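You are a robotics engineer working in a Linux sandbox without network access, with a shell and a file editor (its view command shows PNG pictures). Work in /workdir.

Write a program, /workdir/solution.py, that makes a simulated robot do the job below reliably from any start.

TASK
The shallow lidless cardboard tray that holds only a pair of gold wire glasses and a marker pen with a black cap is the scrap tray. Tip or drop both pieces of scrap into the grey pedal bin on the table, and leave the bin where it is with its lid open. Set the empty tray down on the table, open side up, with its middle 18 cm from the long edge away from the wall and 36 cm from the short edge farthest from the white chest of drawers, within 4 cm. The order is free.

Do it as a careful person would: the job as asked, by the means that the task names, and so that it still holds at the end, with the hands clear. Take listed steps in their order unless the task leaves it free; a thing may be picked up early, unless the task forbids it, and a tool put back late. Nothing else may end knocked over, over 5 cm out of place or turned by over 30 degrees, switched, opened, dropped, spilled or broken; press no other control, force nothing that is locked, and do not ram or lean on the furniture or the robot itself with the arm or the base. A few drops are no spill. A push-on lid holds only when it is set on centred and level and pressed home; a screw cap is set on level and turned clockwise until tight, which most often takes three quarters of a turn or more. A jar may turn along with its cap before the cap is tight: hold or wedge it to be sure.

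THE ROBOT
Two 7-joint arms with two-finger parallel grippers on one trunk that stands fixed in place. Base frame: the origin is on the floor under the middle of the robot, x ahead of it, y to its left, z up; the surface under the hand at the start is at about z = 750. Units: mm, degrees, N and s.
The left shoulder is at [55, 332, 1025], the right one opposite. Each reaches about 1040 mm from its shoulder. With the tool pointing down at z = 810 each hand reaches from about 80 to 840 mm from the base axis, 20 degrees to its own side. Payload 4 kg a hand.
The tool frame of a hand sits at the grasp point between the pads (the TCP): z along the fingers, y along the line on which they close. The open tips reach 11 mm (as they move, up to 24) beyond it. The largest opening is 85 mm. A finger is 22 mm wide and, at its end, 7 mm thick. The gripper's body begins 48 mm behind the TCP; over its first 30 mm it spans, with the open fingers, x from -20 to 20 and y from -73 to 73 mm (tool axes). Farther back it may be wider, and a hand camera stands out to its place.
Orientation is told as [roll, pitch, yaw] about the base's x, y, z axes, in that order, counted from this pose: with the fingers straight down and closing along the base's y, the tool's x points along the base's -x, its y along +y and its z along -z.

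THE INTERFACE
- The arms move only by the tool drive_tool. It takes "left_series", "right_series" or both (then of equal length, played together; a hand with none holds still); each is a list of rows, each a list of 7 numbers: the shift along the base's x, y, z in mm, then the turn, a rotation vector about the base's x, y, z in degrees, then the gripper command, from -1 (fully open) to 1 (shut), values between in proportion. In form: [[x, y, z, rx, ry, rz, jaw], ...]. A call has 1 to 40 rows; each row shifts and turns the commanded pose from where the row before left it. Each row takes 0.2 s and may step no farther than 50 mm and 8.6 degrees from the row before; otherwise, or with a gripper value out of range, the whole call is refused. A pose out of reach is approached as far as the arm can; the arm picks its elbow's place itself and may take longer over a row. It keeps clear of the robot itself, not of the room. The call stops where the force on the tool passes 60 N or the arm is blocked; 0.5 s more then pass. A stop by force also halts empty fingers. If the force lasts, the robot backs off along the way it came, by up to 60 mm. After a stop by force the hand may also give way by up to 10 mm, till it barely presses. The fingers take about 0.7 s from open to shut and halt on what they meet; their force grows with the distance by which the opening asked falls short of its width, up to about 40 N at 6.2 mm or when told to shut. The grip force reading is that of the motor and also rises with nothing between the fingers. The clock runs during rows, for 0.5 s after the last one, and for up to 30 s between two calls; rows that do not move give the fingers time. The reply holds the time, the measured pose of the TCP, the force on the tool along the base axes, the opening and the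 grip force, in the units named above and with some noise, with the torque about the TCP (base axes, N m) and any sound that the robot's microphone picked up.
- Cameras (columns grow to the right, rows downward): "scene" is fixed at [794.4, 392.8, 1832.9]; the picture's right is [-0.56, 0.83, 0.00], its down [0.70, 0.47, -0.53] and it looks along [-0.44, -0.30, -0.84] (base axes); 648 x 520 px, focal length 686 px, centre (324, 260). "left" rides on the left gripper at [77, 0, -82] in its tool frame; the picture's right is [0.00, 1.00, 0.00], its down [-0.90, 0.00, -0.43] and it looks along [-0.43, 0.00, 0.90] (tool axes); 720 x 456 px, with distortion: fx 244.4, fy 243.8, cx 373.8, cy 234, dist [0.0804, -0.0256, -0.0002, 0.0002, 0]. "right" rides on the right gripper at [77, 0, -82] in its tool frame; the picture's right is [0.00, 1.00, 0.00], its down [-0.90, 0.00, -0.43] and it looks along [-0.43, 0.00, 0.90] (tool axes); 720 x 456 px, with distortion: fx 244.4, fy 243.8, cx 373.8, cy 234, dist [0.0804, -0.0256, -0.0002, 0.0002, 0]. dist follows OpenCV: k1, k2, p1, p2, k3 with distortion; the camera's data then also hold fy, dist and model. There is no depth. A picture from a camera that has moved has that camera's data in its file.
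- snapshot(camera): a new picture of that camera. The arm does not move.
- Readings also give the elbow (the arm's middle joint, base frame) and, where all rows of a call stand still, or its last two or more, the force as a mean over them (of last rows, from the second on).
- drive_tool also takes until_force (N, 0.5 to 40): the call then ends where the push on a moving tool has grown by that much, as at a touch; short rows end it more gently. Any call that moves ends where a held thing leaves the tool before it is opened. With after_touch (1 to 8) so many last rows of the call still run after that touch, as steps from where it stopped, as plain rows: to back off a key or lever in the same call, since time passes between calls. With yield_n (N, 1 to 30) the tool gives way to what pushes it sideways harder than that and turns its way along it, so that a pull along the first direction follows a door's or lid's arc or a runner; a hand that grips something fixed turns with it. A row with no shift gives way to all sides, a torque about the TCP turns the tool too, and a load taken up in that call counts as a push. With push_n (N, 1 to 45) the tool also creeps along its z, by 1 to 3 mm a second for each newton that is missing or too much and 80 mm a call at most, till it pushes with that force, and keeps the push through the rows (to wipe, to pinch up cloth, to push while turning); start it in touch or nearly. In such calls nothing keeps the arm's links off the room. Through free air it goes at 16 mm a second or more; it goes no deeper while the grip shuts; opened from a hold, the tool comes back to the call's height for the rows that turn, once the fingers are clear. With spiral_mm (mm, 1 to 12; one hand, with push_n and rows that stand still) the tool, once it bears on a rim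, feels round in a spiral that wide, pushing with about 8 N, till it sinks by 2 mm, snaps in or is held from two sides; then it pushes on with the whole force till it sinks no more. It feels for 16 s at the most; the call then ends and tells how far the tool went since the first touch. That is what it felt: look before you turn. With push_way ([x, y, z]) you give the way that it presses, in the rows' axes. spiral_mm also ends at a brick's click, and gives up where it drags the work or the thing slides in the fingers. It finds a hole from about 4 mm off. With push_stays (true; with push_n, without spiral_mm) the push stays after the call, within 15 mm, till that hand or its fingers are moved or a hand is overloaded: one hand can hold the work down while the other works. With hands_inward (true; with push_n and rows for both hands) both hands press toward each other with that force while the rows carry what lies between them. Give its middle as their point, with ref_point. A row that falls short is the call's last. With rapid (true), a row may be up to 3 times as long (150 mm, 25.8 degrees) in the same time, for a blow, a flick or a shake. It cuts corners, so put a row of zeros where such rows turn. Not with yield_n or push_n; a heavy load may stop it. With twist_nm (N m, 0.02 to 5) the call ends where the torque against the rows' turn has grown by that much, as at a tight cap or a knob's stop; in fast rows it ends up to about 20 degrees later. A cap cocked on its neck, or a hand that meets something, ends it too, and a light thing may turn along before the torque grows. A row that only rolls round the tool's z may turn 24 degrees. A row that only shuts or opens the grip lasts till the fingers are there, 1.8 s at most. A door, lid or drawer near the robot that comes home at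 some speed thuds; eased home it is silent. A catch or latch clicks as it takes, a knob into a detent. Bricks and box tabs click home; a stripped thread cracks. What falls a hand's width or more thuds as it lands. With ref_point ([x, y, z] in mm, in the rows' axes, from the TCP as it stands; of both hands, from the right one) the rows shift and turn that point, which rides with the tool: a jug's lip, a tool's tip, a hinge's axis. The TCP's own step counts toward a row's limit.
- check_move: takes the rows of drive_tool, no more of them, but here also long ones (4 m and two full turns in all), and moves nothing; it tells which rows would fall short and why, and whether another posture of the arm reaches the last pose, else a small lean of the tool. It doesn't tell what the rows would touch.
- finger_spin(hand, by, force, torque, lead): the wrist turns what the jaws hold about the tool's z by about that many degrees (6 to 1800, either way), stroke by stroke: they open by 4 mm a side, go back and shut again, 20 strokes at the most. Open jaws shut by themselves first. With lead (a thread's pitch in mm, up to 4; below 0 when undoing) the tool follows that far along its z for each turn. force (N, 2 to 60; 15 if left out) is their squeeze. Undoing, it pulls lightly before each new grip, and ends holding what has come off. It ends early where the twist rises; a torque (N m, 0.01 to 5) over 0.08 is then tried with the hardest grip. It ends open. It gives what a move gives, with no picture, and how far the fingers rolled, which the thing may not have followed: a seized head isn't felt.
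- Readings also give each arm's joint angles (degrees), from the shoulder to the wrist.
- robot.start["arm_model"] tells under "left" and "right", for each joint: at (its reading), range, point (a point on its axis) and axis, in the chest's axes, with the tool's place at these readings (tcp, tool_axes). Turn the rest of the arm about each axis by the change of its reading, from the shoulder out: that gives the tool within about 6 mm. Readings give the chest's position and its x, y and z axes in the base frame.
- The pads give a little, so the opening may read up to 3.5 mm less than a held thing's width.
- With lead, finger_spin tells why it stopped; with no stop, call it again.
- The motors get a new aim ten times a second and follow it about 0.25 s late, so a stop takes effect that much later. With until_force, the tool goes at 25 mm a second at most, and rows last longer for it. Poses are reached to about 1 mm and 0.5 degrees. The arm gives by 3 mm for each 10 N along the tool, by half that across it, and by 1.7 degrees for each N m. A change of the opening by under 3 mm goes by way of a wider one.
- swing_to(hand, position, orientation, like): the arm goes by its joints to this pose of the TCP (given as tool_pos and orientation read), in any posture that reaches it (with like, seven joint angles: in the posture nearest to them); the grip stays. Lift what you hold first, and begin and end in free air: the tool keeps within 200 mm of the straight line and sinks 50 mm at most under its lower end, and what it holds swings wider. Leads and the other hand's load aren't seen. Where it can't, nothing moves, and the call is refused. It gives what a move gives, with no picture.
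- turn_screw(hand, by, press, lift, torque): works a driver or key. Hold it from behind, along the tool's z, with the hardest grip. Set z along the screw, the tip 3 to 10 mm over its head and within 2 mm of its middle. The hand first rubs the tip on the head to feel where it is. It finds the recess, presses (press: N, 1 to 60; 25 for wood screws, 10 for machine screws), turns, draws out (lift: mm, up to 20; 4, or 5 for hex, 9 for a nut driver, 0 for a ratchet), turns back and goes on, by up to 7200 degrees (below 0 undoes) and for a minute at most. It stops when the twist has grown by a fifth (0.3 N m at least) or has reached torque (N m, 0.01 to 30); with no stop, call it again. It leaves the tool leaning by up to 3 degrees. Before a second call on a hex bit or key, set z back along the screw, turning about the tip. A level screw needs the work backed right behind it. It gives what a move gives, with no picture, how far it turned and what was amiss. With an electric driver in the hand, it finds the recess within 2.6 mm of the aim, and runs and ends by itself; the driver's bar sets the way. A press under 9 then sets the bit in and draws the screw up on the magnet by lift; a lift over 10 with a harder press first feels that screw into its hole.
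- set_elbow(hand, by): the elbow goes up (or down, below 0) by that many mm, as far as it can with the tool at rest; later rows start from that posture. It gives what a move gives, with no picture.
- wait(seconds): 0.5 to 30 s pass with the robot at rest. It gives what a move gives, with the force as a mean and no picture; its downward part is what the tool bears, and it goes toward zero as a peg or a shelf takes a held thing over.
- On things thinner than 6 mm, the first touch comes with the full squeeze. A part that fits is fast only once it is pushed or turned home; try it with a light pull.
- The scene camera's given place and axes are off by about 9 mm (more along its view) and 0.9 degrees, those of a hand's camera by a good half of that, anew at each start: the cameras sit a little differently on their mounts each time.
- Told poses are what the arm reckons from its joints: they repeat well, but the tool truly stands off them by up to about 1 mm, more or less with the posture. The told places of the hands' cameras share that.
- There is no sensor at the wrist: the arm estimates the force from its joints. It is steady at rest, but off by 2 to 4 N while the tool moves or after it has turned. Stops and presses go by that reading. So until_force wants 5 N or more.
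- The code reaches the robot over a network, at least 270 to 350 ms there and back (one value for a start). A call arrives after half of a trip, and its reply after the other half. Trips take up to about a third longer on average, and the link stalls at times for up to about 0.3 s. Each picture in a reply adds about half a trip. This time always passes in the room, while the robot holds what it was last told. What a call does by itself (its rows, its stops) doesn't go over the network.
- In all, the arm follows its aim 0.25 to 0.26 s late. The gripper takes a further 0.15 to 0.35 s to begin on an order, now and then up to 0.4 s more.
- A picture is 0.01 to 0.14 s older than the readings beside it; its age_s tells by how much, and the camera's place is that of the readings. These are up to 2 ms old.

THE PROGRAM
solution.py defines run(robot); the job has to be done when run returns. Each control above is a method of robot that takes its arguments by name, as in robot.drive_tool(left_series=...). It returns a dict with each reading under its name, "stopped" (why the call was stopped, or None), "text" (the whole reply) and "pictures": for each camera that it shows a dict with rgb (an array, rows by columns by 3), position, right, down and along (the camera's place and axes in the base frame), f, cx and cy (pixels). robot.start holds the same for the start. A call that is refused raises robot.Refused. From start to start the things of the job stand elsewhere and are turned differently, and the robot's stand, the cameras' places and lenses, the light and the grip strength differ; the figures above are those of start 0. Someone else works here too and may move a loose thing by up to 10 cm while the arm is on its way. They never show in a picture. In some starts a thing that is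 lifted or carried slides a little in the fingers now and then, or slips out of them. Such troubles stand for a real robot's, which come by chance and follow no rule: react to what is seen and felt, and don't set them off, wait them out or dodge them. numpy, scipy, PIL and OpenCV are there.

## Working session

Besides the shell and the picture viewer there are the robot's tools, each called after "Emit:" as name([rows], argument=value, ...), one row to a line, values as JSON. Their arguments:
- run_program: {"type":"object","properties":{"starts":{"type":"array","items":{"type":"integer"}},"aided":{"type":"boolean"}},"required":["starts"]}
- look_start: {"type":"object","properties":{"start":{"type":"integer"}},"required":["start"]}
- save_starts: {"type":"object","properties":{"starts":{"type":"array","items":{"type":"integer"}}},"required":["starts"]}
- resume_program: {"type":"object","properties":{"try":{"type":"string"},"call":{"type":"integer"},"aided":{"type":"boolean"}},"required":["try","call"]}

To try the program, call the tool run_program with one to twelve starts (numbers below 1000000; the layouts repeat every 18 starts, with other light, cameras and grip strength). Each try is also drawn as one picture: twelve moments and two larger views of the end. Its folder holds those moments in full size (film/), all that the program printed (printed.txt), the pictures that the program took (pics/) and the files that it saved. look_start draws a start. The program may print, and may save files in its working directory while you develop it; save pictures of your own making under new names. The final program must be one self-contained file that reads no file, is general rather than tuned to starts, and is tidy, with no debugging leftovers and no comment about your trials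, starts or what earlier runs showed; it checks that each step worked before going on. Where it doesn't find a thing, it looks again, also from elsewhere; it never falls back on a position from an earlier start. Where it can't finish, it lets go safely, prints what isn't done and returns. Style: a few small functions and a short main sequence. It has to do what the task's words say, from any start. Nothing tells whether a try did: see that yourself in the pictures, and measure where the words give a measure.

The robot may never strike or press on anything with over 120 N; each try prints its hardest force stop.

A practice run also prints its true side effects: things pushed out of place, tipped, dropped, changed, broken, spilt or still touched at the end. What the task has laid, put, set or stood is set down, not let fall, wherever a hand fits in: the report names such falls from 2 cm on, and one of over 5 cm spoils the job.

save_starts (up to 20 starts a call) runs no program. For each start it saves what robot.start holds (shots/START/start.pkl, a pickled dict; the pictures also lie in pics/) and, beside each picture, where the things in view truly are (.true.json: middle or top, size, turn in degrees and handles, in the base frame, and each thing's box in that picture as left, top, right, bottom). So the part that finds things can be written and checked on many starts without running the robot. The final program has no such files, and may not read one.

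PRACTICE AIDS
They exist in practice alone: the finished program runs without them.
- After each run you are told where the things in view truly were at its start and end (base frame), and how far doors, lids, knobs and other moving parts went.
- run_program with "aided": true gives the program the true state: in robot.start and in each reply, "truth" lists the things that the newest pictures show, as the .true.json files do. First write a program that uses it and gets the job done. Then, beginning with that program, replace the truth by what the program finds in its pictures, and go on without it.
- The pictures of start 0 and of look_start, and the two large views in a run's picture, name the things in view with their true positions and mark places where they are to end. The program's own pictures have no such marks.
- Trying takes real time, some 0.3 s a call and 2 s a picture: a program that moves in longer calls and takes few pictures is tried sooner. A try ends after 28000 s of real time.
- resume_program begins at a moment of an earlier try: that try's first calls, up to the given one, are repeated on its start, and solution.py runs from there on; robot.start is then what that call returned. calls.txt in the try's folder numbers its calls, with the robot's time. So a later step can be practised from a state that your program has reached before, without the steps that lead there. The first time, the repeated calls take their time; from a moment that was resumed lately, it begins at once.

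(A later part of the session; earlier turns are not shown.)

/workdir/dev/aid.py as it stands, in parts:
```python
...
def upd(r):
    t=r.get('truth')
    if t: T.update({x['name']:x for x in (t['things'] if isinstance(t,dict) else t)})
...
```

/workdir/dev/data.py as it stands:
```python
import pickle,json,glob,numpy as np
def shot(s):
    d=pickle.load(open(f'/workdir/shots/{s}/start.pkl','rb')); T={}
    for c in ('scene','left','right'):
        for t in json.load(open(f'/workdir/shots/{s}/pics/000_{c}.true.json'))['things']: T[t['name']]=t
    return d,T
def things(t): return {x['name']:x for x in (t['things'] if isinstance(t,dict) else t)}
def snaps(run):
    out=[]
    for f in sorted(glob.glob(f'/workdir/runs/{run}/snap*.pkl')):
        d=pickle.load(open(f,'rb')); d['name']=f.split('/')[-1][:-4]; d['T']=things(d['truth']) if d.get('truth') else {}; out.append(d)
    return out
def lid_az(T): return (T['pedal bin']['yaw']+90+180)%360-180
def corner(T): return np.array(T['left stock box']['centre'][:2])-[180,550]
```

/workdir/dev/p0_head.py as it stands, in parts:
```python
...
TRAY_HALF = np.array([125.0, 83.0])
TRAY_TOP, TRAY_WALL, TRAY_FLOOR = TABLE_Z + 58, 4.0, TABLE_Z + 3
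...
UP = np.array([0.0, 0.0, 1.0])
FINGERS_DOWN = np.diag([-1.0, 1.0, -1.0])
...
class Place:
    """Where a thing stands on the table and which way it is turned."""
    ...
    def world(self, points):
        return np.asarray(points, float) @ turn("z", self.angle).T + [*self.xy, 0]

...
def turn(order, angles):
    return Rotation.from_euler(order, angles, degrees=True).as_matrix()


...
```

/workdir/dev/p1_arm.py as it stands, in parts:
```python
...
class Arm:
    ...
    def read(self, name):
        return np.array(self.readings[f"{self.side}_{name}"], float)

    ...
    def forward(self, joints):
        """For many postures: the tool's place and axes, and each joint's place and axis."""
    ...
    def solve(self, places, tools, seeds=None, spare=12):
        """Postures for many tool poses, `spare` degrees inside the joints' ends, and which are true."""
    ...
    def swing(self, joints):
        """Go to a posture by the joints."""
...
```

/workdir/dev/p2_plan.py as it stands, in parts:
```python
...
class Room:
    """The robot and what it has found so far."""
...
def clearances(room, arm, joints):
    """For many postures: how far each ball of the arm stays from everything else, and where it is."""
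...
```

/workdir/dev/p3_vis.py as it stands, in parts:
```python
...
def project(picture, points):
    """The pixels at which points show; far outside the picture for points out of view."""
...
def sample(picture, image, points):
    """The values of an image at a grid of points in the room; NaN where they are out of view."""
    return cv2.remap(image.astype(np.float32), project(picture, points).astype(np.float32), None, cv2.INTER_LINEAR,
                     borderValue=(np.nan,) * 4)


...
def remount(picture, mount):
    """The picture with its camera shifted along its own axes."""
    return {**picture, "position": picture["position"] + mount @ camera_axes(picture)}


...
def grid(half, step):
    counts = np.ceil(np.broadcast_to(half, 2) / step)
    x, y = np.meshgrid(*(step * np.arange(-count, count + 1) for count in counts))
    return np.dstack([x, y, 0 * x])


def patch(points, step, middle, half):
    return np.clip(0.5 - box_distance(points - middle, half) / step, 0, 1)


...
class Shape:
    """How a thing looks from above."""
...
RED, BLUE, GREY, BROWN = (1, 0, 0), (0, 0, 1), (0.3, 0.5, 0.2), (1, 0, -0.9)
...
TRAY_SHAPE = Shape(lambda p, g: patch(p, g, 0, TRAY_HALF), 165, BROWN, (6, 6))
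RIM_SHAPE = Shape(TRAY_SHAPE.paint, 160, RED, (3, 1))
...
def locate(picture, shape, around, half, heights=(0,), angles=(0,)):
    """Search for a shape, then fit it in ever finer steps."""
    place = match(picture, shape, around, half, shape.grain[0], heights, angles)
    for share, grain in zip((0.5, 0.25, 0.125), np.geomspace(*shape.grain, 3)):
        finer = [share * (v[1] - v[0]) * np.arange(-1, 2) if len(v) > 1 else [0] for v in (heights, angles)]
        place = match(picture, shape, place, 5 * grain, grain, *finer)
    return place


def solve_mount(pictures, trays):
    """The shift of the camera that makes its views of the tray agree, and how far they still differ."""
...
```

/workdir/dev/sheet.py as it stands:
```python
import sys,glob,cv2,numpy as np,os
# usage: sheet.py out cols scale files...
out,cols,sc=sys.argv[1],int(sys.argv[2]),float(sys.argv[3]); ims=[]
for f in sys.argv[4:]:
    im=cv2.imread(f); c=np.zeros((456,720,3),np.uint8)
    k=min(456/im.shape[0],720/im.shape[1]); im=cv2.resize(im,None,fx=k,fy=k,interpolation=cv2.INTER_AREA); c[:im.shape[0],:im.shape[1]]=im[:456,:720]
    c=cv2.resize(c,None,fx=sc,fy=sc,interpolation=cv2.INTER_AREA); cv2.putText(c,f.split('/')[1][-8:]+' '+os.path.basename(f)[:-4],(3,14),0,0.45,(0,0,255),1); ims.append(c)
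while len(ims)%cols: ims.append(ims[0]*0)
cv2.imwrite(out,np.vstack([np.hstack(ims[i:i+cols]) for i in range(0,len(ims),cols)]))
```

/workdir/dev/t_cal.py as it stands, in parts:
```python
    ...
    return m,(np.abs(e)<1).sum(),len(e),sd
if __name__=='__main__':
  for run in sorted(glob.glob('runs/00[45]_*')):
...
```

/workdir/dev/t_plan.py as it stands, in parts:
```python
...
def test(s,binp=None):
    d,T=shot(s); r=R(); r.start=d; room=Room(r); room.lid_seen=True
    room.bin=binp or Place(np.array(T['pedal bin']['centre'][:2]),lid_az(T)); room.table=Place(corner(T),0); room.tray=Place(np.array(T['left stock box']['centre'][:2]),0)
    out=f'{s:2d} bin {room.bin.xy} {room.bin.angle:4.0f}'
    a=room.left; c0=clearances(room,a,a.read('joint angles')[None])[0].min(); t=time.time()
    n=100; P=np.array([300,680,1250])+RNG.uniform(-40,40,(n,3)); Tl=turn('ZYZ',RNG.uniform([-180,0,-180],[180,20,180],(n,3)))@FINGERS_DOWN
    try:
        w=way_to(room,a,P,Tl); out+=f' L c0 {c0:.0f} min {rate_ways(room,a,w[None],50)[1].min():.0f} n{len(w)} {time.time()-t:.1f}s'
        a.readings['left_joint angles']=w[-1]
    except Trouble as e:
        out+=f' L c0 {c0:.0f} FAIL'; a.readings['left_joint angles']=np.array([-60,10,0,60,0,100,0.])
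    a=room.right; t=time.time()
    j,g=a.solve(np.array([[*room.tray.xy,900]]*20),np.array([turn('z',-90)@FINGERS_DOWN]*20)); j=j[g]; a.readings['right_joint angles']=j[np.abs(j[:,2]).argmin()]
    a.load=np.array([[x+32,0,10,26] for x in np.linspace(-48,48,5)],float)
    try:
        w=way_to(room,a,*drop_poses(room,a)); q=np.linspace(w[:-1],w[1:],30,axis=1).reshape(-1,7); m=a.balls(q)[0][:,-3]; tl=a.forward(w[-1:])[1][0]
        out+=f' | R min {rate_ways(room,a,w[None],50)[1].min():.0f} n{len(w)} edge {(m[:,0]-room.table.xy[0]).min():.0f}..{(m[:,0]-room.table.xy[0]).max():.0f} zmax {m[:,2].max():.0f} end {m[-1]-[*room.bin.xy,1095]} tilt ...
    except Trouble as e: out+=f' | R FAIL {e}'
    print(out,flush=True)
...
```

```bash
cd /workdir; d=$(ls -dt runs/* | head -1); echo $d; cat $d/out.txt | sed -E 's/\. / /g; s/ +/ /g'
```

```text
runs/007_start23
ok [ -4 38 -71 85 2 31 54.] end 43@21 way 21@16 [ -9 -28 1157.]
ok [ -5 35 -69 92 -6 18 41.] end 37@21 way 20@16 [ -12 -17 1164.]
ok [ 3 31 -61 90 -3 18 27.] end 36@21 way 18@16 [ -14 -5 1155.]
ok [ -7 41 -75 90 -7 22 53.] end 36@21 way 28@16 [ -25 -24 1167.]
ok [ 3 35 -63 77 4 41 36.] end 34@16 way 15@16 [ -0 -19 1160.]
ok [ 4 21 -52 99 -11 8 11.] end 37@16 way 21@16 [ 11 -30 1162.]
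ok [ 4 22 -57 98 4 11 41.] end 46@21 way 23@25 [ -19 -29 1161.]
ok [ -6 28 -68 87 -5 26 39.] end 50@16 way 32@16 [ -10 -33 1208.]
ok [ 1 28 -63 85 3 33 36.] end 53@25 way 33@16 [ -19 -36 1170.]
ok [-13 40 -78 99 -14 11 54.] end 33@21 way 22@16 [ -6 -40 1166.]
REF [ -72 -24 -115 97 -28 7 26.] end 31@6 way 31@6 [ -10 -15 1187.]
ok [ -1 24 -61 95 0 20 34.] end 42@25 way 17@25 [ -12 -43 1152.]
ok [ -5 40 -74 84 -8 23 46.] end 39@24 way 22@16 [ -10 2 1208.]
ok [ -3 30 -67 81 -3 33 35.] end 47@16 way 31@16 [ -9 -24 1217.]
ok [ -65 -28 -101 95 -35 20 4.] end 18@6 way 18@6 [ 5 -42 1193.]
ok [ -6 41 -76 91 -12 10 46.] end 40@24 way 23@16 [ -10 9 1210.]
ok [ -1 32 -67 86 2 22 46.] end 47@16 way 20@16 [ -4 -3 1202.]
[[-175 -126 -175 2 -175 -117 -175.]
 [ 175 126 175 145 175 117 175.]] [-45.7 5.4 -82.5 92.2 -24.4 53.8 40.7]
```

```bash
cd /workdir; cat > dev/probe.py <<'E'

def run(robot):
    room=Room(robot); upd(robot.start); room.lid_seen=True
    room.bin=Place(np.array([457,214.]),-26); room.table=Place(np.array([300,-600.]),0); arm=room.right; arm.opening=0
    arm.load=np.array([[x,0,15,12] for x in np.linspace(-55,65,5)],float)
    home=arm.read('joint angles'); o=open('out.txt','a')
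    q0=np.array([-72,-24,-115,97,-28,7,26.])
    def t(tag,q):
        try: s=arm.swing(q); r='ok '+str(s)+str(arm.read('joint angles').round())
        except Trouble as e: r='REF'
        print(tag,q.round(),r,arm.forward(q[None])[2][0,3].round(),file=o,flush=True)
        if r!='REF':
            try: arm.swing(home)
            except Trouble: print('back refused',file=o)
    for f in (0.5,0.8,0.9,1,1.1): t(f,home+(q0-home)*f)
    p,tl=arm.forward(q0[None])[:2]
    for seed in ([-5,35,-69,92,-6,18,41],[-40,5,-80,92,-6,10,41],[-60,-12,-100,92,-20,10,30]):
        j,g=arm.solve(p,tl,np.array([seed],float)); t('same pose',j[0])
    # a pose whose hand stands in the lid
    tl=(turn('ZYZ',[180,70,0])@FINGERS_DOWN)[None]; j,g=arm.solve(np.array([[580,150,1260.]]*20),np.repeat(tl,20,0)); j=j[g]; j=j[np.abs(j-home).max(1).argmin()]
    print(clearances(room,arm,j[None])[0].min(),file=o); t('in lid',j)
E
cat > dev/mkprobe.sh <<'E'
cat dev/p0_head.py dev/p1_arm.py dev/p2_plan.py dev/p4_act.py dev/aid.py dev/probe.py | sed "s/\[T\[n\]\['centre'\] for n in/[T.get(n,{}).get('centre') for n in/; s/robot.start\[\"arm_model\"\]/(robot.start.get('arm_model') or __import__('pickle').load(open('\/workdir\/runs\/006_start23\/start.pkl','rb'))['arm_model'])/" > solution.py
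E
bash dev/mkprobe.sh
```

```text
(no output)
```

Emit:
resume_program(try="006_start23", call=60, aided=true)

```text
start 23: the program ran to its end; ended at 161 s after 12 calls; force stops 0; side effects: marker is still touched; picture: runs/008_start23/film.png
truly, at the start (base frame, mm): gold wire glasses middle [417.0, -52.0, 766.0], turned -90.0 degrees; marker pen middle [575.0, -64.0, 762.0], turned -93.0 degrees; left stock box middle [480.0, -50.0, 779.0], turned -90.0 degrees; pedal bin lid middle [590.0, 149.0, 1224.0], turned to 94.0 degrees (shut 0.0, open 94.0); pedal bin middle [457.0, 214.0, 922.0], turned -116.0 degrees; pedal middle [322.0, 280.0, 789.0], turned to -0.0 degrees (shut 0.0, open 6.0)
truly, at the end (base frame, mm): gold wire glasses middle [494.0, 293.0, 787.0], turned -161.0 degrees; marker pen middle [455.0, 214.0, 1189.0], turned 33.0 degrees; left stock box middle [471.0, -50.0, 779.0], turned -90.0 degrees; packing table top [745.0, 50.0, 750.0], turned -90.0 degrees; marker cap middle [469.0, 248.0, 1226.0], turned 33.0 degrees; pedal bin lid middle [585.0, 177.0, 1224.0], turned to 94.0 degrees (shut 0.0, open 94.0); pedal bin middle [463.0, 262.0, 922.0], turned -125.0 degrees; pedal middle [340.0, 347.0, 789.0], turned to -0.0 degrees (shut 0.0, open 6.0)
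truly, parts that move: pedal bin lid turns from 0 (shut) to 94 (open) degrees: 94 at the start, 94 to 94 on the way, 94 at the end; pedal turns from 0 (shut) to 6 (open) degrees: -0 at the start, -0 to -0 on the way, -0 at the end
```

```bash
cd /workdir; d=$(ls -dt runs/* | head -1); echo $d; cat $d/out.txt | sed -E 's/\. / /g; s/ +/ /g'
```

```text
runs/008_start23
0.5 [-59 -9 -99 95 -26 30 33.] ok None[-59 -10 -98 94 -27 31 34.] [ 11 -273 1439.]
0.8 [ -67 -18 -108 96 -27 16 29.] ok None[ -67 -18 -108 96 -28 16 30.] [ -7 -210 1423.]
0.9 [ -69 -21 -112 97 -28 12 27.] REF [ -8 -188 1415.]
1 [ -72 -24 -115 97 -28 7 26.] REF [ -8 -166 1407.]
1.1 [ -75 -27 -118 97 -28 2 25.] REF [ -6 -145 1397.]
same pose [119 28 80 100 -60 12 53.] ok None[119 29 81 100 -60 13 54.] [ -30 -144 1392.]
back refused
same pose [ -78 -20 -126 97 23 7 -22.] REF [ 13 -185 1417.]
same pose [ -72 -24 -115 97 -28 7 26.] REF [ -8 -166 1407.]
-35.920628523109954
in lid [ -91 -41 -119 61 20 46 -61.] REF [ 49 -51 1341.]
```

```bash
cd /workdir; ls runs/008_start23/film runs/006_start33/film; python dev/sheet.py pics/s.png 2 1 $(ls runs/008_start23/film/* | tail -2) $(ls runs/006_start27/film/* | tail -2)
```

```text
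runs/006_start33/film:
00_0s.png
01_21s.png
02_47s.png
03_65s.png
04_89s.png
05_110s.png
06_124s.png
07_149s.png
08_178s.png
09_213s.png
10_245s.png
11_284s.png

runs/008_start23/film:
00_136s.png
01_136s.png
02_143s.png
03_143s.png
04_143s.png
05_143s.png
06_159s.png
07_159s.png
08_159s.png
09_159s.png
10_161s.png
11_161s.png
```

View /workdir/pics/s.png

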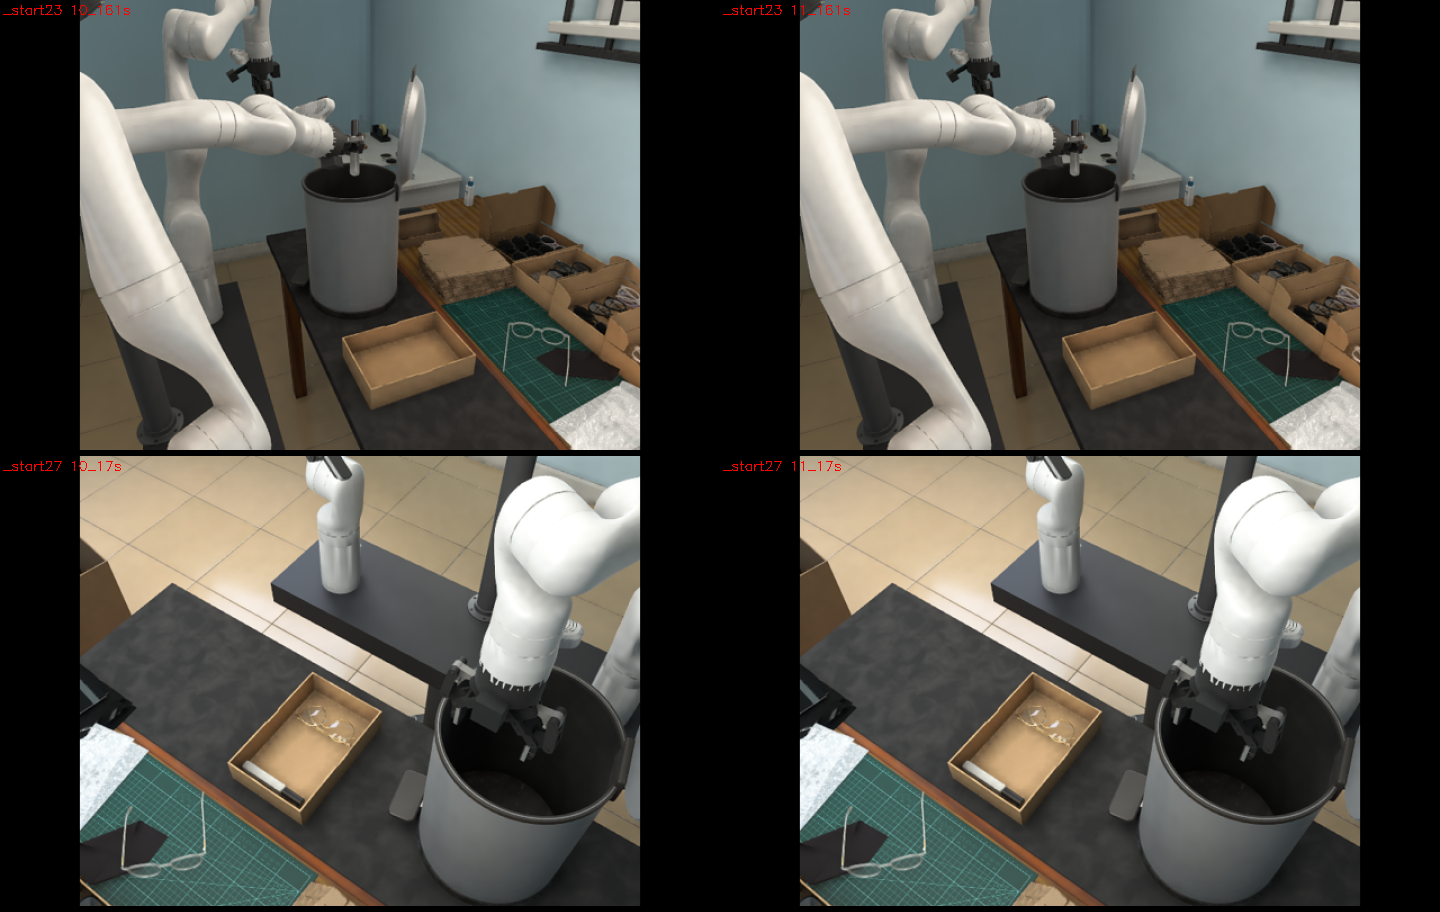

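```bash
cd /workdir; cat > dev/show.py <<'E'
import sys,glob,pickle,cv2,numpy as np
def sheet(ims,cols,out='/workdir/pics/s.png'):
    h=max(i.shape[0] for i in ims); w=max(i.shape[1] for i in ims); ims=[np.pad(i,((0,h-i.shape[0]),(0,w-i.shape[1]),(0,0))) for i in ims]
    while len(ims)%cols: ims.append(ims[0]*0)
    cv2.imwrite(out,np.vstack([np.hstack(ims[i:i+cols]) for i in range(0,len(ims),cols)]).astype(np.uint8))
def label(im,t,sc=1):
    im=cv2.resize(np.ascontiguousarray(im).astype(np.uint8),None,fx=sc,fy=sc,interpolation=cv2.INTER_AREA if sc<1 else cv2.INTER_CUBIC); cv2.putText(im,t,(3,13),0,0.42,(0,0,255),1); return im
if __name__=='__main__':
    sheet([label(pickle.load(open(f,'rb'))['pic']['rgb'][:,:,::-1],f.split('/')[1][9:]+' '+f.split('/')[2][4:-4],float(sys.argv[2])) for f in sys.argv[3:]],int(sys.argv[1]))
E
python dev/show.py 4 0.55 runs/006*/snap01*; python - <<'E'
import sys; sys.path.insert(0,'dev')
from data import *
exec(''.join(open(f'dev/{f}.py').read() for f in ('p0_head','p3_vis')))
p=shot(0)[0]['pictures']['scene']
print(project(p,np.array([[0,0,745],[55,0,745],[55,-332,745],[55,0,1300.]])))
E
```

```text
[[383.5652544  180.93184479]
 [369.10386707 198.87783684]
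 [237.16319332 129.24364475]
 [392.72222063 -60.71341441]]
```

View /workdir/pics/s.png

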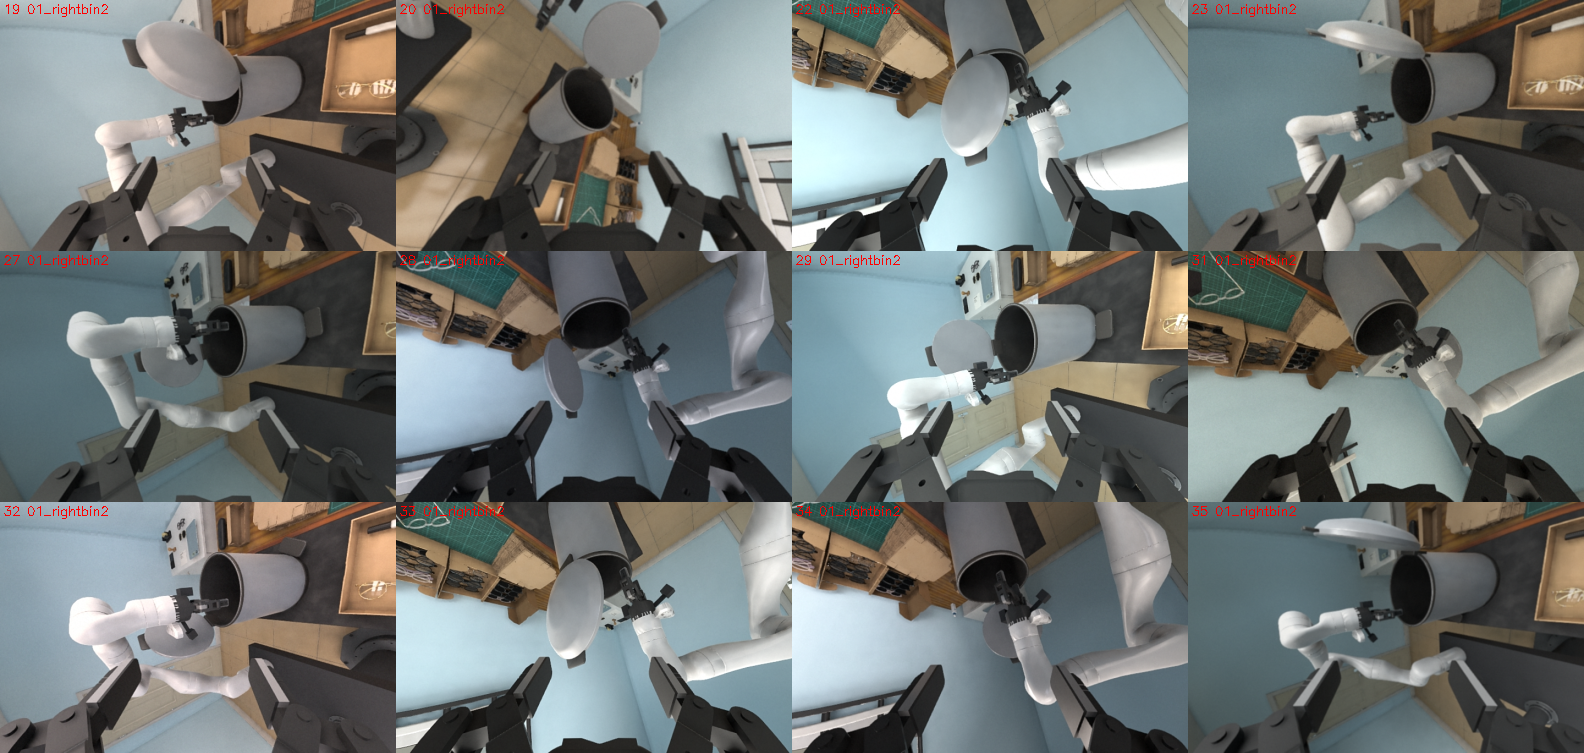

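```bash
cd /workdir; python - <<'E'
import sys; sys.path.insert(0,'dev')
from data import *
np.set_printoptions(precision=0,suppress=True,linewidth=200)
exec(''.join(open(f'dev/{f}.py').read() for f in ('p0_head','p3_vis')))
seen=set()
for r in sorted(glob.glob('runs/00[56]*')):
    for s in snaps(r[5:]):
        q=np.array(s['right_joint angles']); e=np.array(s['right_elbow']); k=tuple((q/5).round())
        if k not in seen and (q[0]<-68 or q[2]<-110 or e[1]>-215): seen.add(k); print(r[9:],s['name'],q,e)
from show import *
ims=[]
for s in (0,5,11):
    p=shot(s)[0]['pictures']['scene']; im=p['rgb'][:,:,::-1].copy()
    for x,y in ((0,0),(-75,0),(55,-332),(55,332)):
        u=project(p,np.array([[x,y,745],[x,y,1100.]])).astype(int); cv2.line(im,tuple(u[0]),tuple(u[1]),(0,255,0),1)
    ims.append(label(im[:300],str(s),0.7))
sheet(ims,3)
E
```

```text
start12 snap01_rightcal [ 38.  37.  15.  66. -18.  86. 162.] [ 265. -175. 1358.]
start12 snap07_right [ 52.  35.  20.  99. -20.  56.  68.] [ 212. -142. 1369.]
start12 snap08_right [ 73.  53. -23.  16.  69.  97. 136.] [ 162.  -11. 1280.]
start12 snap12_right [ 49.  34.   8. 102.  19.  30.  31.] [ 219. -153. 1372.]
start12 snap13_right [ 65.  46. -26.  26.  42.  89. 143.] [ 192.  -58. 1318.]
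start3 snap01_rightcal [ 32.  36.   1.  66.  -2.  82. 139.] [ 271. -202. 1366.]
start3 snap07_right [32. 35.  3. 96. -7. 56. 64.] [ 269. -205. 1368.]
start3 snap08_right [  29.   48.  -18.   35.  -52.   70. -115.] [ 336. -183. 1306.]
start19 snap05_rightcal [ 26.  41.  -5.  58.  -6.  86. 142.] [ 309. -214. 1343.]
start19 snap10_right [ 56.  37. -13.  38.  19.  76.   4.] [ 207. -123. 1361.]
start19 snap14_righthovermarker [ 34.  38. -10.  94.  32.  37.  25.] [ 281. -190. 1355.]
start19 snap15_right [-109.  -23. -147.   86.  -85.   35.   89.] [  99. -165. 1410.]
start22 snap06_rightcal [ 62.  19.  30.  97.  -6.  58. -23.] [ 132. -207. 1421.]
start22 snap10_right [ 70.  48.  15.  15.   8.  85. -61.] [ 173.  -35. 1303.]
start22 snap14_righthovermarker [ 36.  35.   2. 101.  21.  29.  38.] [ 257. -192. 1370.]
start22 snap15_right [ 70.  40. -12.  56.  65.  64. -44.] [ 156.  -79. 1349.]
start23 snap10_right [ 87.  16.  39.  94. -33.  19.  19.] [  74. -210. 1428.]
start28 snap05_rightcal [ 31.  39.  13.  63. -15.  86. 156.] [ 290. -200. 1353.]
start28 snap10_right [ -87.  -22. -122.   92.  -74.   30.   69.] [  37. -167. 1412.]
start28 snap15_right [ 46.  28. -16.  58.   7.  60.  22.] [ 203. -191. 1395.]
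start29 snap06_rightcal [ 51.  29.  18.  80.  -5.  66. -24.] [ 192. -175. 1393.]
start29 snap07_rightcal [ 35.  30.  10.  76. -10.  69.  60.] [ 238. -213. 1388.]
start29 snap09_righthoverglasses [ 32.  48. -13.  71.   5.  68.  47.] [ 330. -171. 1306.]
start29 snap10_right [ 46.  46.  -5.  41. -33.  55.  37.] [ 274. -118. 1319.]
start29 snap14_righthovermarker [ 31.  43. -10.  86.  29.  39.  32.] [ 307. -190. 1335.]
start29 snap15_right [ 46.  38. -29.  56.  31.  41. -19.] [ 244. -152. 1358.]
start31 snap05_rightcal [ 24.  45.  -3.  50.  -2.  91. 144.] [ 332. -212. 1323.]
start32 snap10_right [ 40.  45.  10.  32. -41.  83.  50.] [ 290. -142. 1323.]
start32 snap14_righthovermarker [ 53.  43.  33.  91. -21.  35.  74.] [ 239. -103. 1331.]
start32 snap15_right [ 44.  34.  15.  62. -68.  58.  80.] [ 236. -171. 1372.]
start33 snap05_rightcal [ 34.  52.  29.  39. -30. 100. 156.] [ 338. -146. 1281.]
start33 snap09_righthoverglasses [ 36.  43.   6.  81. -10.  64.  64.] [ 295. -167. 1334.]
start33 snap10_righttray [ 35.  35.  19.  83. -24.  62.  85.] [ 261. -196. 1369.]
start33 snap11_righthoverglasses [ 38.  74.  54.  20. -36.  89.  16.] [ 387.  -88. 1134.]
start33 snap12_righttray [ 34.  35.  10.  79. -12.  64.  65.] [ 266. -198. 1367.]
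start33 snap13_righthoverglasses [ 31.  56.  19.  58. -23.  55.  22.] [ 362. -156. 1261.]
start33 snap14_righttray [ 29.  38.   5.  75. -12.  67.  65.] [ 287. -211. 1358.]
start33 snap15_righthovermarker [ 26.  44. -19.  85.  38.  43.  26.] [ 324. -210. 1330.]
start33 snap18_right [ 62.  44. -29.  60.  90.  73. -56.] [ 201.  -78. 1331.]
start34 snap05_rightcal [ 30.  36.  -9.  68.  -0.  82. 133.] [ 273. -211. 1368.]
start34 snap09_righthoverglasses [ 31.  35. -13.  98.   2.  53.  47.] [ 269. -213. 1371.]
start34 snap14_righthovermarker [ 43.  34.  -1. 102.  28.  32.  24.] [ 238. -172. 1372.]
start34 snap15_right [ 46.  36. -20.  52.  -1.  52.  30.] [ 234. -160. 1368.]
start35 snap10_right [52. 22. -5. 76. -3. 37. 40.] [ 162. -208. 1414.]
start35 snap12_right [52. 22. -5. 76. -3. 38. 40.] [ 162. -208. 1414.]
start35 snap14_righthovermarker [ 50.  32.  16. 109.  10.  24.  44.] [ 205. -163. 1383.]
```

View /workdir/pics/s.png

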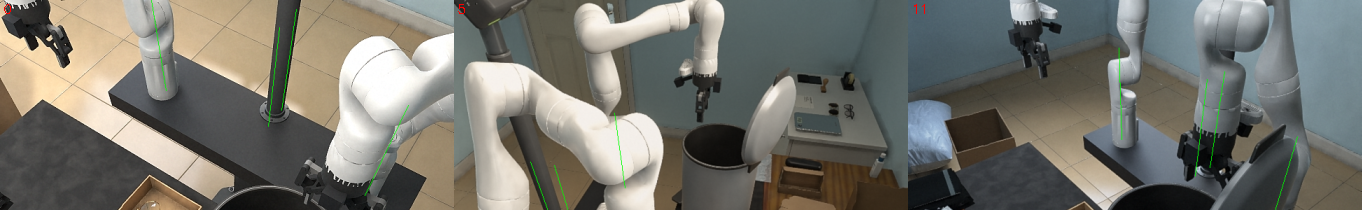

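```bash
cd /workdir; python - <<'E'
p=open('dev/p3_vis.py').read()
p=p.replace("np.arange(-1, 2) if len(v)","np.arange(-2, 3) if len(v)")
open('dev/p3_vis.py','w').write(p)
E
cat > dev/t_rim.py <<'E'
import sys,time; sys.path.insert(0,'dev')
from data import *; from show import *
exec(''.join(open(f'dev/{f}.py').read() for f in ('p0_head','p3_vis')))
np.set_printoptions(precision=1,suppress=True,linewidth=200); ims=[]
V={'red':RIM_SHAPE,'grey':Shape(TRAY_SHAPE.paint,160,GREY,(3,1)),
   'band':Shape(lambda p,g:patch(p,g,0,TRAY_HALF)-0.5*patch(p,g,0,TRAY_HALF-3.5),160,GREY,(2,1)),
   'ridge':Shape(lambda p,g:patch(p,g,0,TRAY_HALF-1.5),160,GREY,(3,1.5),True)}
for run in sorted(glob.glob('runs/006_*')):
    S=[s for s in snaps(run[5:]) if 'cal' in s['name']]
    if len(S)<3: continue
    T=S[0]['T']; c=np.array(T['left stock box']['centre'][:2]); P=[s['pic'] for s in S]
    co=[locate(p,TRAY_SHAPE,Place(c,1,TRAY_TOP),100,angles=range(-90,90,4)) for p in P]
    print(run[9:],[round(x.score,2) for x in co])
    for n,sh in V.items():
        t=time.time(); trs=[locate(p,sh,k,20,range(-24,25,6),range(-4,5,2)) for p,k in zip(P,co)]
        m,e=solve_mount(P,trs); m2,e2=solve_mount(P[::2],trs[::2]); p=remount(P[2],m); tr=locate(p,sh,Place(c+0.5,0.7,TRAY_TOP),20,angles=range(-4,5,2))
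        print('  ',n,np.array([x.score*10 for x in trs]),np.array([x.z-808 for x in trs]),np.array([x.angle for x in trs]),'m',m,f'{e:.1f}','m2',m2,'err',tr.xy-c,f'{time.time()-t:.1f}s')
    ims.append(label(np.nan_to_num(sample(p,p['rgb'],Place(c,0).world(grid(TRAY_HALF+20,0.8)+808*UP)))[:,:,::-1],run[9:]))
sheet(ims[:8],4)
E
python dev/t_rim.py
```

```text
start19 [0.76, 0.7, 0.79]
   red [8.4 9.4 9.3] [-7.5 -9.  -9. ] [-0.2 -0.5 -0.2] m [ 4.4 -3.4 -9.7] 1.1 m2 [ 4.5 -3.9 -9.5] err [0.5 0.5] 2.0s
   grey [8.8 9.2 9.1] [-9. -9. -9.] [-0.2 -0.5 -0.2] m [  4.3  -3.2 -10.2] 0.1 m2 [  4.3  -3.2 -10.1] err [0.5 0.5] 1.8s
   band [9.1 9.1 9.2] [-11.2 -11.2 -11.2] [-0.5 -0.5 -0.5] m [  4.3  -2.3 -12.3] 0.1 m2 [  4.3  -2.4 -12.2] err [ 0.5 -0.1] 2.5s
   ridge [8.  7.7 8.1] [-13.5 -15.  -13.5] [-0.5 -0.5 -0.5] m [  4.1  -2.2 -15.1] 1.1 m2 [  4.   -2.9 -14.7] err [0.5 0.5] 1.4s
start22 [0.75, 0.7, 0.74]
   red [5.7 9.2 6.1] [10.5  2.2 22.5] [-0.2 -0.2 -0.2] m [-1.1 -7.3 10.1] 10.8 m2 [-4.5 -4.9 15.7] err [2.5 2.5] 1.9s
   grey [7.1 9.1 6.6] [-31.5   2.2   4.5] [ 0.2 -0.2  0. ] m [ -8.4  -6.1 -10.7] 23.4 m2 [-10.7   6.3 -12.4] err [18.4  4. ] 1.8s
   band [6.3 9.  6.5] [0.8 0.8 0.8] [0. 0. 0.] m [ -3.3 -12.9  -3.3] 11.0 m2 [-0.1 -0.2  0.7] err [-1.6 11.9] 2.6s
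   ridge [7.8 7.8 8. ] [-3.  -1.5 -0.8] [-0.2 -0.2  0. ] m [ 0.8 -2.2 -2.5] 1.3 m2 [ 1.4 -2.1 -2.6] err [0.5 0.5] 1.4s
start23 [0.75, 0.61, 0.75]
   red [6.7 9.3 9. ] [-31.5   6.    7.5] [ 0.  -0.2 -0.2] m [-5.3 -5.8 -8. ] 25.7 m2 [ -2.  -11.1 -15.7] err [19.9 -9.5] 1.8s
   grey [6.6 6.9 7.5] [-32.2 -31.5 -28.5] [ 0.  -0.8  0. ] m [ -6.1  -4.2 -33.7] 9.8 m2 [ -2.6   7.5 -29.7] err [-19.5   2. ] 1.9s
   band [6.4 9.  6.6] [4.5 3.8 4.5] [0. 0. 0.] m [ -4.4 -11.7   0.7] 8.2 m2 [-0.1 -1.4  4.3] err [-2.1 12.5] 2.6s
   ridge [5.7 8.1 8.1] [-4.5  0.8  1.5] [0. 0. 0.] m [-1.2  1.4 -0.4] 3.8 m2 [-1.2  1.6 -1.2] err [-0.1  0.5] 1.3s
start28 [0.76, 0.66, 0.77]
   red [7.6 9.  6.8] [0.  1.5 7.5] [-0.2 -0.2 -0.2] m [ 3.7 -5.9  1.7] 4.9 m2 [ 9.8 -7.4  2.4] err [4.7 9.6] 1.8s
   grey [6.8 7.7 7.6] [-30. -27. -33.] [ 0.  -0.2  0. ] m [ -2.    3.3 -30.5] 9.5 m2 [  0.8  15.  -28.5] err [14.2 19.9] 1.9s
   band [6.4 8.9 6.6] [-0.8 -0.8 -0.8] [0. 0. 0.] m [-2.  -7.7 -3.1] 8.8 m2 [1.9 3.4 0.3] err [ 0.4 13.5] 2.6s
   ridge [7.7 7.9 8. ] [-4.5 -4.5 -3. ] [ 0.  -0.2  0. ] m [ 1.3  5.3 -2.6] 1.0 m2 [ 0.8  4.7 -2.5] err [1.1 0.5] 1.4s
start29 [0.72, 0.71, 0.76]
   red [6.  9.3 5.8] [16.5 -4.5 16.5] [0.  0.2 0. ] m [-0.3 -4.6  8.6] 14.1 m2 [-1.  -1.7 16.7] err [9.  0.6] 1.8s
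   grey [6.3 9.  8.9] [-1.5 -4.5 -5.2] [0. 0. 0.] m [ 2.9 -9.5 -6.7] 6.8 m2 [ 11.9 -13.   -7. ] err [ 6.4 12.6] 1.8s
   band [6.9 9.1 9.1] [-6.8 -6.8 -6.8] [0. 0. 0.] m [ 1.8 -4.7 -8.4] 5.2 m2 [ 8.4 -7.6 -9. ] err [5.4 8.6] 2.9s
   ridge [8.  8.1 7.9] [ -7.5  -9.  -10.5] [0. 0. 0.] m [-1.4  4.1 -8.2] 1.4 m2 [-1.3  4.  -8.3] err [2.  0.5] 1.4s
start31 [0.76, 0.69, 0.72]
   red [9.  9.3 8.9] [-1.5 -1.5 -3. ] [-0.2 -0.2  0.2] m [-3.6 -3.6 -3.2] 1.2 m2 [-3.7 -3.7 -3.6] err [-1.7 -0.8] 2.2s
   grey [8.9 9.1 8.6] [-1.5 -1.5 -1.5] [ 0.  -0.2 -0.2] m [-3.6 -3.9 -2.8] 0.2 m2 [-3.6 -4.1 -3. ] err [-1.2 -0.2] 1.9s
   band [9.1 9.1 9. ] [-4.5 -4.5 -4.5] [0. 0. 0.] m [-3.4 -2.6 -5.5] 0.2 m2 [-3.5 -2.8 -5.7] err [-0.1 -0.5] 2.6s
   ridge [7.9 8.  8.1] [-7.5 -7.5 -7.5] [0. 0. 0.] m [-3.5 -1.6 -8.4] 0.4 m2 [-4.  -1.3 -8.4] err [-1. -1.] 1.5s
start32 [0.72, 0.63, 0.71]
   red [6.7 7.1 5. ] [-26.2 -27.   19.5] [ 0.  -0.8 -1. ] m [  7.   -9.1 -14.5] 31.3 m2 [ 6.2 -6.1 -5.2] err [29.9 -0.7] 1.9s
   grey [6.9 7.1 6.8] [-26.2 -26.2 -27. ] [ 0.  -0.8  0. ] m [  5.5  -1.7 -28.4] 10.3 m2 [  8.7  10.1 -24.7] err [-21.4   0.9] 1.9s
   band [6.2 8.7 6.2] [9.8 7.5 8.2] [ 0.  -0.2  0. ] m [ 4.4 -9.7  5.7] 10.6 m2 [ 7.3  2.1 10.1] err [-5.6 11.8] 2.8s
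   ridge [7.6 7.9 7.5] [4.5 4.5 3. ] [-0.2 -0.2 -0.2] m [8.5 2.8 5.1] 0.9 m2 [8.9 2.4 4.7] err [-2.5 -1. ] 1.4s
start33 [0.71, 0.73, 0.8]
   red [4.5 9.2 8.3] [11.2  0.   1.5] [ 0.  -0.2 -0.2] m [ 4.1 -4.   3.5] 7.1 m2 [ 6.9 -4.4  5.9] err [6.5 0.5] 1.9s
   grey [6.3 9.1 8.1] [1.5 0.  1.5] [ 0.   0.  -0.2] m [  5.9 -14.3  -2.4] 7.9 m2 [ 16.  -18.8  -2.6] err [ 6.4 11.3] 1.9s
   band [6.9 9.  9. ] [-3.  -1.5 -2.2] [0. 0. 0.] m [ 4.7 -9.7 -4.6] 5.5 m2 [ 11.7 -12.9  -5.5] err [5. 8.] 2.7s
   ridge [8.  8.  7.5] [-4.5 -4.5 -6. ] [-0.2 -0.2 -0.2] m [ 1.6  0.2 -5.1] 1.0 m2 [ 2.5  0.4 -5.2] err [ 0.5 -1. ] 1.4s
start34 [0.77, 0.62, 0.78]
   red [7.1 6.8 7.6] [-22.5 -26.2 -27. ] [-0.2 -1.  -0.2] m [ -2.9  -9.  -29.7] 11.5 m2 [  1.    4.9 -24.4] err [13.8  0.4] 1.8s
   grey [6.8 6.7 7.8] [-25.5 -26.2 -27. ] [-0.2 -0.8 -0.2] m [ -3.   -9.5 -30.9] 10.9 m2 [  1.3   4.1 -26.3] err [13.8  1.2] 1.8s
   band [6.4 5.  6.7] [10.5 10.5  9.8] [-0.5 -0.5 -0.5] m [ -7.9 -30.    0.7] 21.0 m2 [-0.2 -3.9  9.4] err [-6.6  7.4] 2.5s
   ridge [7.7 4.9 8. ] [6.8 1.5 7.5] [-0.5 -0.2 -0.5] m [ -1.9 -10.4   2. ] 6.1 m2 [ 0.9 -3.2  6.5] err [-2.6  6.5] 1.4s
start35 [0.72, 0.69, 0.74]
   red [6.8 5.7 9.1] [-16.5  19.5  13.5] [ 0.2 -0.2  0. ] m [ -5.9 -18.5  -0.6] 21.7 m2 [ 0.6 -6.5 -3.6] err [17.2 21.7] 1.9s
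   grey [7.3 5.4 7.3] [-16.5  19.5 -22.5] [ 0.2 -0.2  0. ] m [ -8.8 -12.2 -11.5] 26.4 m2 [ -0.8  11.2 -17. ] err [ 7.  10.3] 2.3s
   band [5.8 5.3 5.5] [-21.8  11.2 -21.8] [0. 0. 0.] m [ -0.8 -13.3 -16.2] 22.2 m2 [ -0.4   9.3 -19.9] err [11.9 12.1] 4.7s
   ridge [8.  5.4 8.2] [8.2 4.5 9. ] [0. 0. 0.] m [-2.7 -5.6  5.5] 6.1 m2 [-0.7  0.7  9.2] err [-2.6  8. ] 2.3s
```

View /workdir/pics/s.png

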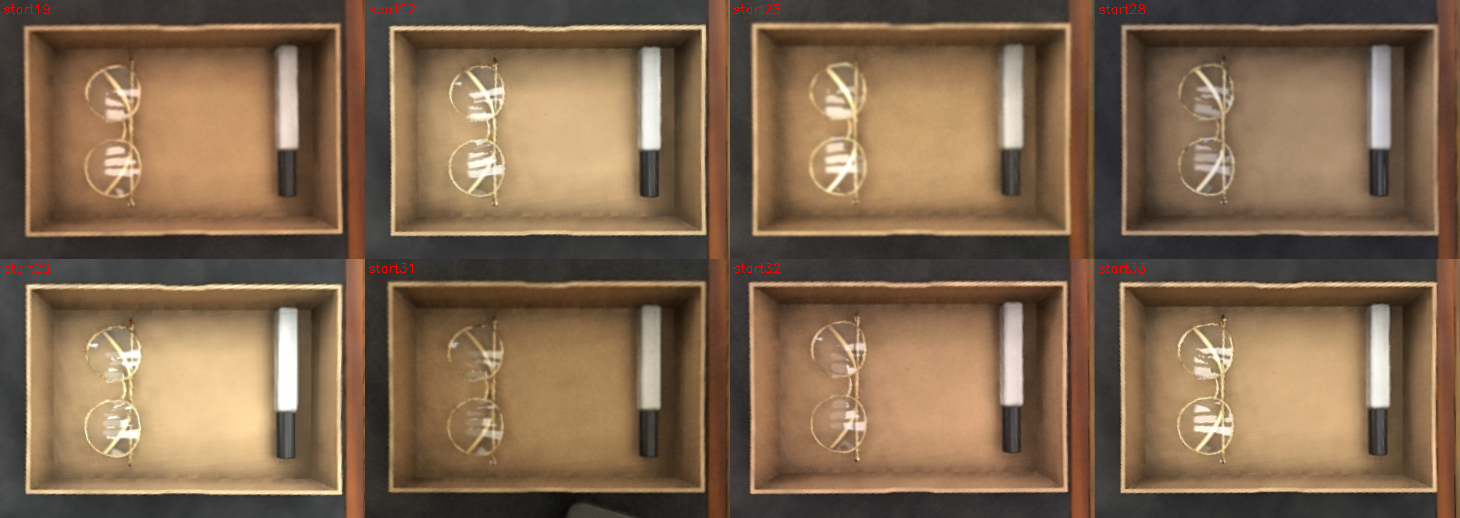

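```bash
cd /workdir; cat > dev/t_rim.py <<'E'
import sys,time; sys.path.insert(0,'dev')
from data import *; from show import *
exec(''.join(open(f'dev/{f}.py').read() for f in ('p0_head','p3_vis')))
np.set_printoptions(precision=1,suppress=True,linewidth=200); ims=[]
V={'band':Shape(lambda p,g:patch(p,g,0,TRAY_HALF)-0.6*patch(p,g,0,TRAY_HALF-4),160,GREY,(3,1)),
   'ridge':Shape(lambda p,g:patch(p,g,0,TRAY_HALF-2),160,GREY,(3,1.3),True)}
M={}
for run in sorted(glob.glob('runs/006_*')):
    A=snaps(run[5:]); S=[s for s in A if 'cal' in s['name']]
    if len(S)<3: continue
    T=S[0]['T']; c=np.array(T['left stock box']['centre'][:2]); P=[s['pic'] for s in S]
    for n,sh in V.items():
        t=time.time(); trs=[locate(p,sh,Place(c+[33,-20],0.9,TRAY_TOP),60,range(-24,25,6),range(-4,5,2)) for p in P]
        m,e=solve_mount(P,trs); m2,e2=solve_mount(P[::2],trs[::2]); o=''
        for k,s in enumerate(A):
            if 'tray' in s['name'] and k<8 or 'goal' in s['name']  or 'hovergl' in s['name'] and k<10:
                cc=np.array(s['T']['left stock box']['centre'][:2]); tr=locate(remount(s['pic'],m2),sh,Place(cc+0.5,0.7,TRAY_TOP),20,range(-12,13,6),range(-4,5,2)); o+=f' | {s["name"][12:15]} {tr.score:.2f} {np.r_[tr.xy-cc,tr.z-808]}'
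        print(run[14:],n,np.array([x.score*10 for x in trs]),m,f'{e:.1f}',m2-m,o)
        M[run,n]=m
pickle.dump(M,open('dev/mounts.pkl','wb'))
E
python dev/t_rim.py | sed -E 's/ +/ /g' | sort -k2,2 -s
```

```text
19 band [8.7 8.9 8.9] [ 4.4 -2.3 -11.7] 0.4 [-0.1 0.1 -0.1] | tra 0.89 [ 1.5 -0.8 0. ] | hov 0.58 [ 0.8 -2.4 -0.8] | goa 0.84 [ 3.6 -1.5 0.8]
22 band [8.9 8.9 8.9] [ 1.3 -2.3 0.3] 0.5 [-0.1 0.5 -0.1] | tra 0.88 [0.6 0.2 0. ] | hov 0.42 [-10.5 -15.9 -15.8] | goa 0.85 [0.5 0.2 0.8]
23 band [8.7 8.8 8.8] [-1.5 0.8 4.3] 0.4 [ 0. -0.2 -0. ] | tra 0.90 [-1.2 -0.2 0. ] | hov 0.39 [-4.8 -6.7 -6.8] | goa 0.83 [-0.7 -1.5 0.8]
28 band [8.7 8.8 8.9] [1. 4.9 0.7] 0.3 [-0.2 -0.2 -0. ] | tra 0.88 [1.5 0.5 0. ] | hov 0.39 [-2.4 -6.8 -6. ] | goa 0.83 [ 2.3 -0.7 1.5]
29 band [8.9 8.9 8.9] [-1.2 3.7 -5.2] 0.3 [ 0.3 -0.2 -0.1] | tra 0.89 [ 1.8 -0.2 0. ] | hov 0.52 [1.8 0.5 0. ] | goa 0.80 [ 0.5 -0.8 2.2]
31 band [8.8 8.8 8.9] [-3.6 -2.7 -5.1] 0.3 [-0.3 0. 0.1] | tra 0.88 [-1.2 -0.8 0. ] | hov 0.41 [ -8.5 -13.9 -13.5] | goa 0.84 [ 0.6 -2.5 0.8]
32 band [8.3 8.5 8.8] [8.4 1.7 9.3] 0.2 [-0.1 -0.2 -0.1] | tra 0.88 [-3.5 -0.8 0. ] | hov 0.42 [-15. -18. -16.5] | goa 0.82 [-2.5 -0.8 1.5]
33 band [8.7 8.8 8.9] [ 2.3 -0.8 -2. ] 0.7 [ 0.7 -0.1 -0. ] | tra 0.89 [ 2.8 -0.7 0. ] | hov 0.43 [ -7.3 -16.6 -17.2] | goa 0.83 [0.5 0.2 0.8]
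34 band [8.7 8.8 8.9] [ 0.6 -5.2 9.1] 0.5 [ 0. 0.1 -0.1] | tra 0.88 [-1.2 -0.8 0. ] | hov 0.42 [ -9.9 -15.9 -13.5] | goa 0.82 [ 0.6 -1.5 0.8]
35 band [8.9 8.5 9.1] [ 0. 0.9 11.3] 0.3 [-0.3 0.2 0. ] | tra 0.89 [-1.2 -0.8 0. ] | hov 0.42 [-13.7 -19.7 -18. ] | goa 0.86 [-2.5 -0.8 0. ]
19 ridge [8.1 8.2 8.2] [ 4.3 -2.7 -12.6] 0.6 [-0.5 -0.3 0.2] | tra 0.81 [0.5 0.5 0. ] | hov 0.51 [ 0.6 -2.2 -1.5] | goa 0.77 [ 2.2 -0.7 -3. ]
22 ridge [7.9 8.1 8. ] [ 1.1 -2.4 -0.7] 1.6 [ 0. 0.9 -0.1] | tra 0.80 [ 0.5 -0.5 0. ] | hov 0.32 [-14.6 -22.2 -21. ] | goa 0.79 [0.5 0.5 0. ]
23 ridge [8.3 8.3 8.3] [-2. 0.8 4.1] 0.6 [-0.2 -0.6 -0.3] | tra 0.80 [-1.2 0.5 0. ] | hov 0.37 [-5.7 -6.8 -7.5] | goa 0.79 [-0.5 -0.6 -2.2]
28 ridge [7.5 8.2 8. ] [ 1.1 5.1 -1.1] 1.9 [ 0. -0.1 -0.5] | tra 0.80 [1.2 0.5 1.5] | hov 0.34 [-10.2 -18.9 -18. ] | goa 0.74 [ 1.7 2.5 -1.5]
29 ridge [8. 8.1 8.1] [-1.2 3.6 -6.8] 0.1 [ 0.1 0. -0. ] | tra 0.81 [1.5 0.5 0.8] | hov 0.50 [ 1.5 -0.5 0. ] | goa 0.81 [0.5 0.5 0.8]
31 ridge [8.1 7.9 7.9] [-3.1 -2. -6.4] 0.9 [-0.3 0.3 0.3] | tra 0.80 [-0.8 -1.2 1.5] | hov 0.38 [-1.9 -4.3 -3. ] | goa 0.77 [ 0.5 -0.8 -1.5]
32 ridge [7.9 7.4 8.1] [8.6 2. 7.5] 1.9 [ 0.1 -0.4 0.9] | tra 0.80 [-2.5 -0.6 0. ] | hov 0.32 [-6.7 -7.9 -6. ] | goa 0.77 [-2.5 0.5 -1.5]
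33 ridge [8.1 8. 7.7] [ 2. -0.6 -3.3] 0.2 [0.1 0.1 0.1] | tra 0.80 [ 1.2 -0.5 0.8] | hov 0.34 [ -9.6 -18.9 -18. ] | goa 0.80 [ 0.5 -1.2 2.2]
34 ridge [7.8 8. 8. ] [ 0.5 -4.9 7.9] 0.1 [-0. 0.1 0. ] | tra 0.80 [-1.4 -0.5 0. ] | hov 0.34 [-12.6 -20. -16.5] | goa 0.76 [ 0.5 -0.8 -1.5]
35 ridge [7.8 7.9 8.1] [0.4 1. 9.8] 0.1 [ 0.1 0. -0. ] | tra 0.81 [-0.8 -0.2 0.8] | hov 0.32 [ -7.4 -11.2 -9. ] | goa 0.82 [-2.5 0.5 0.8]
```

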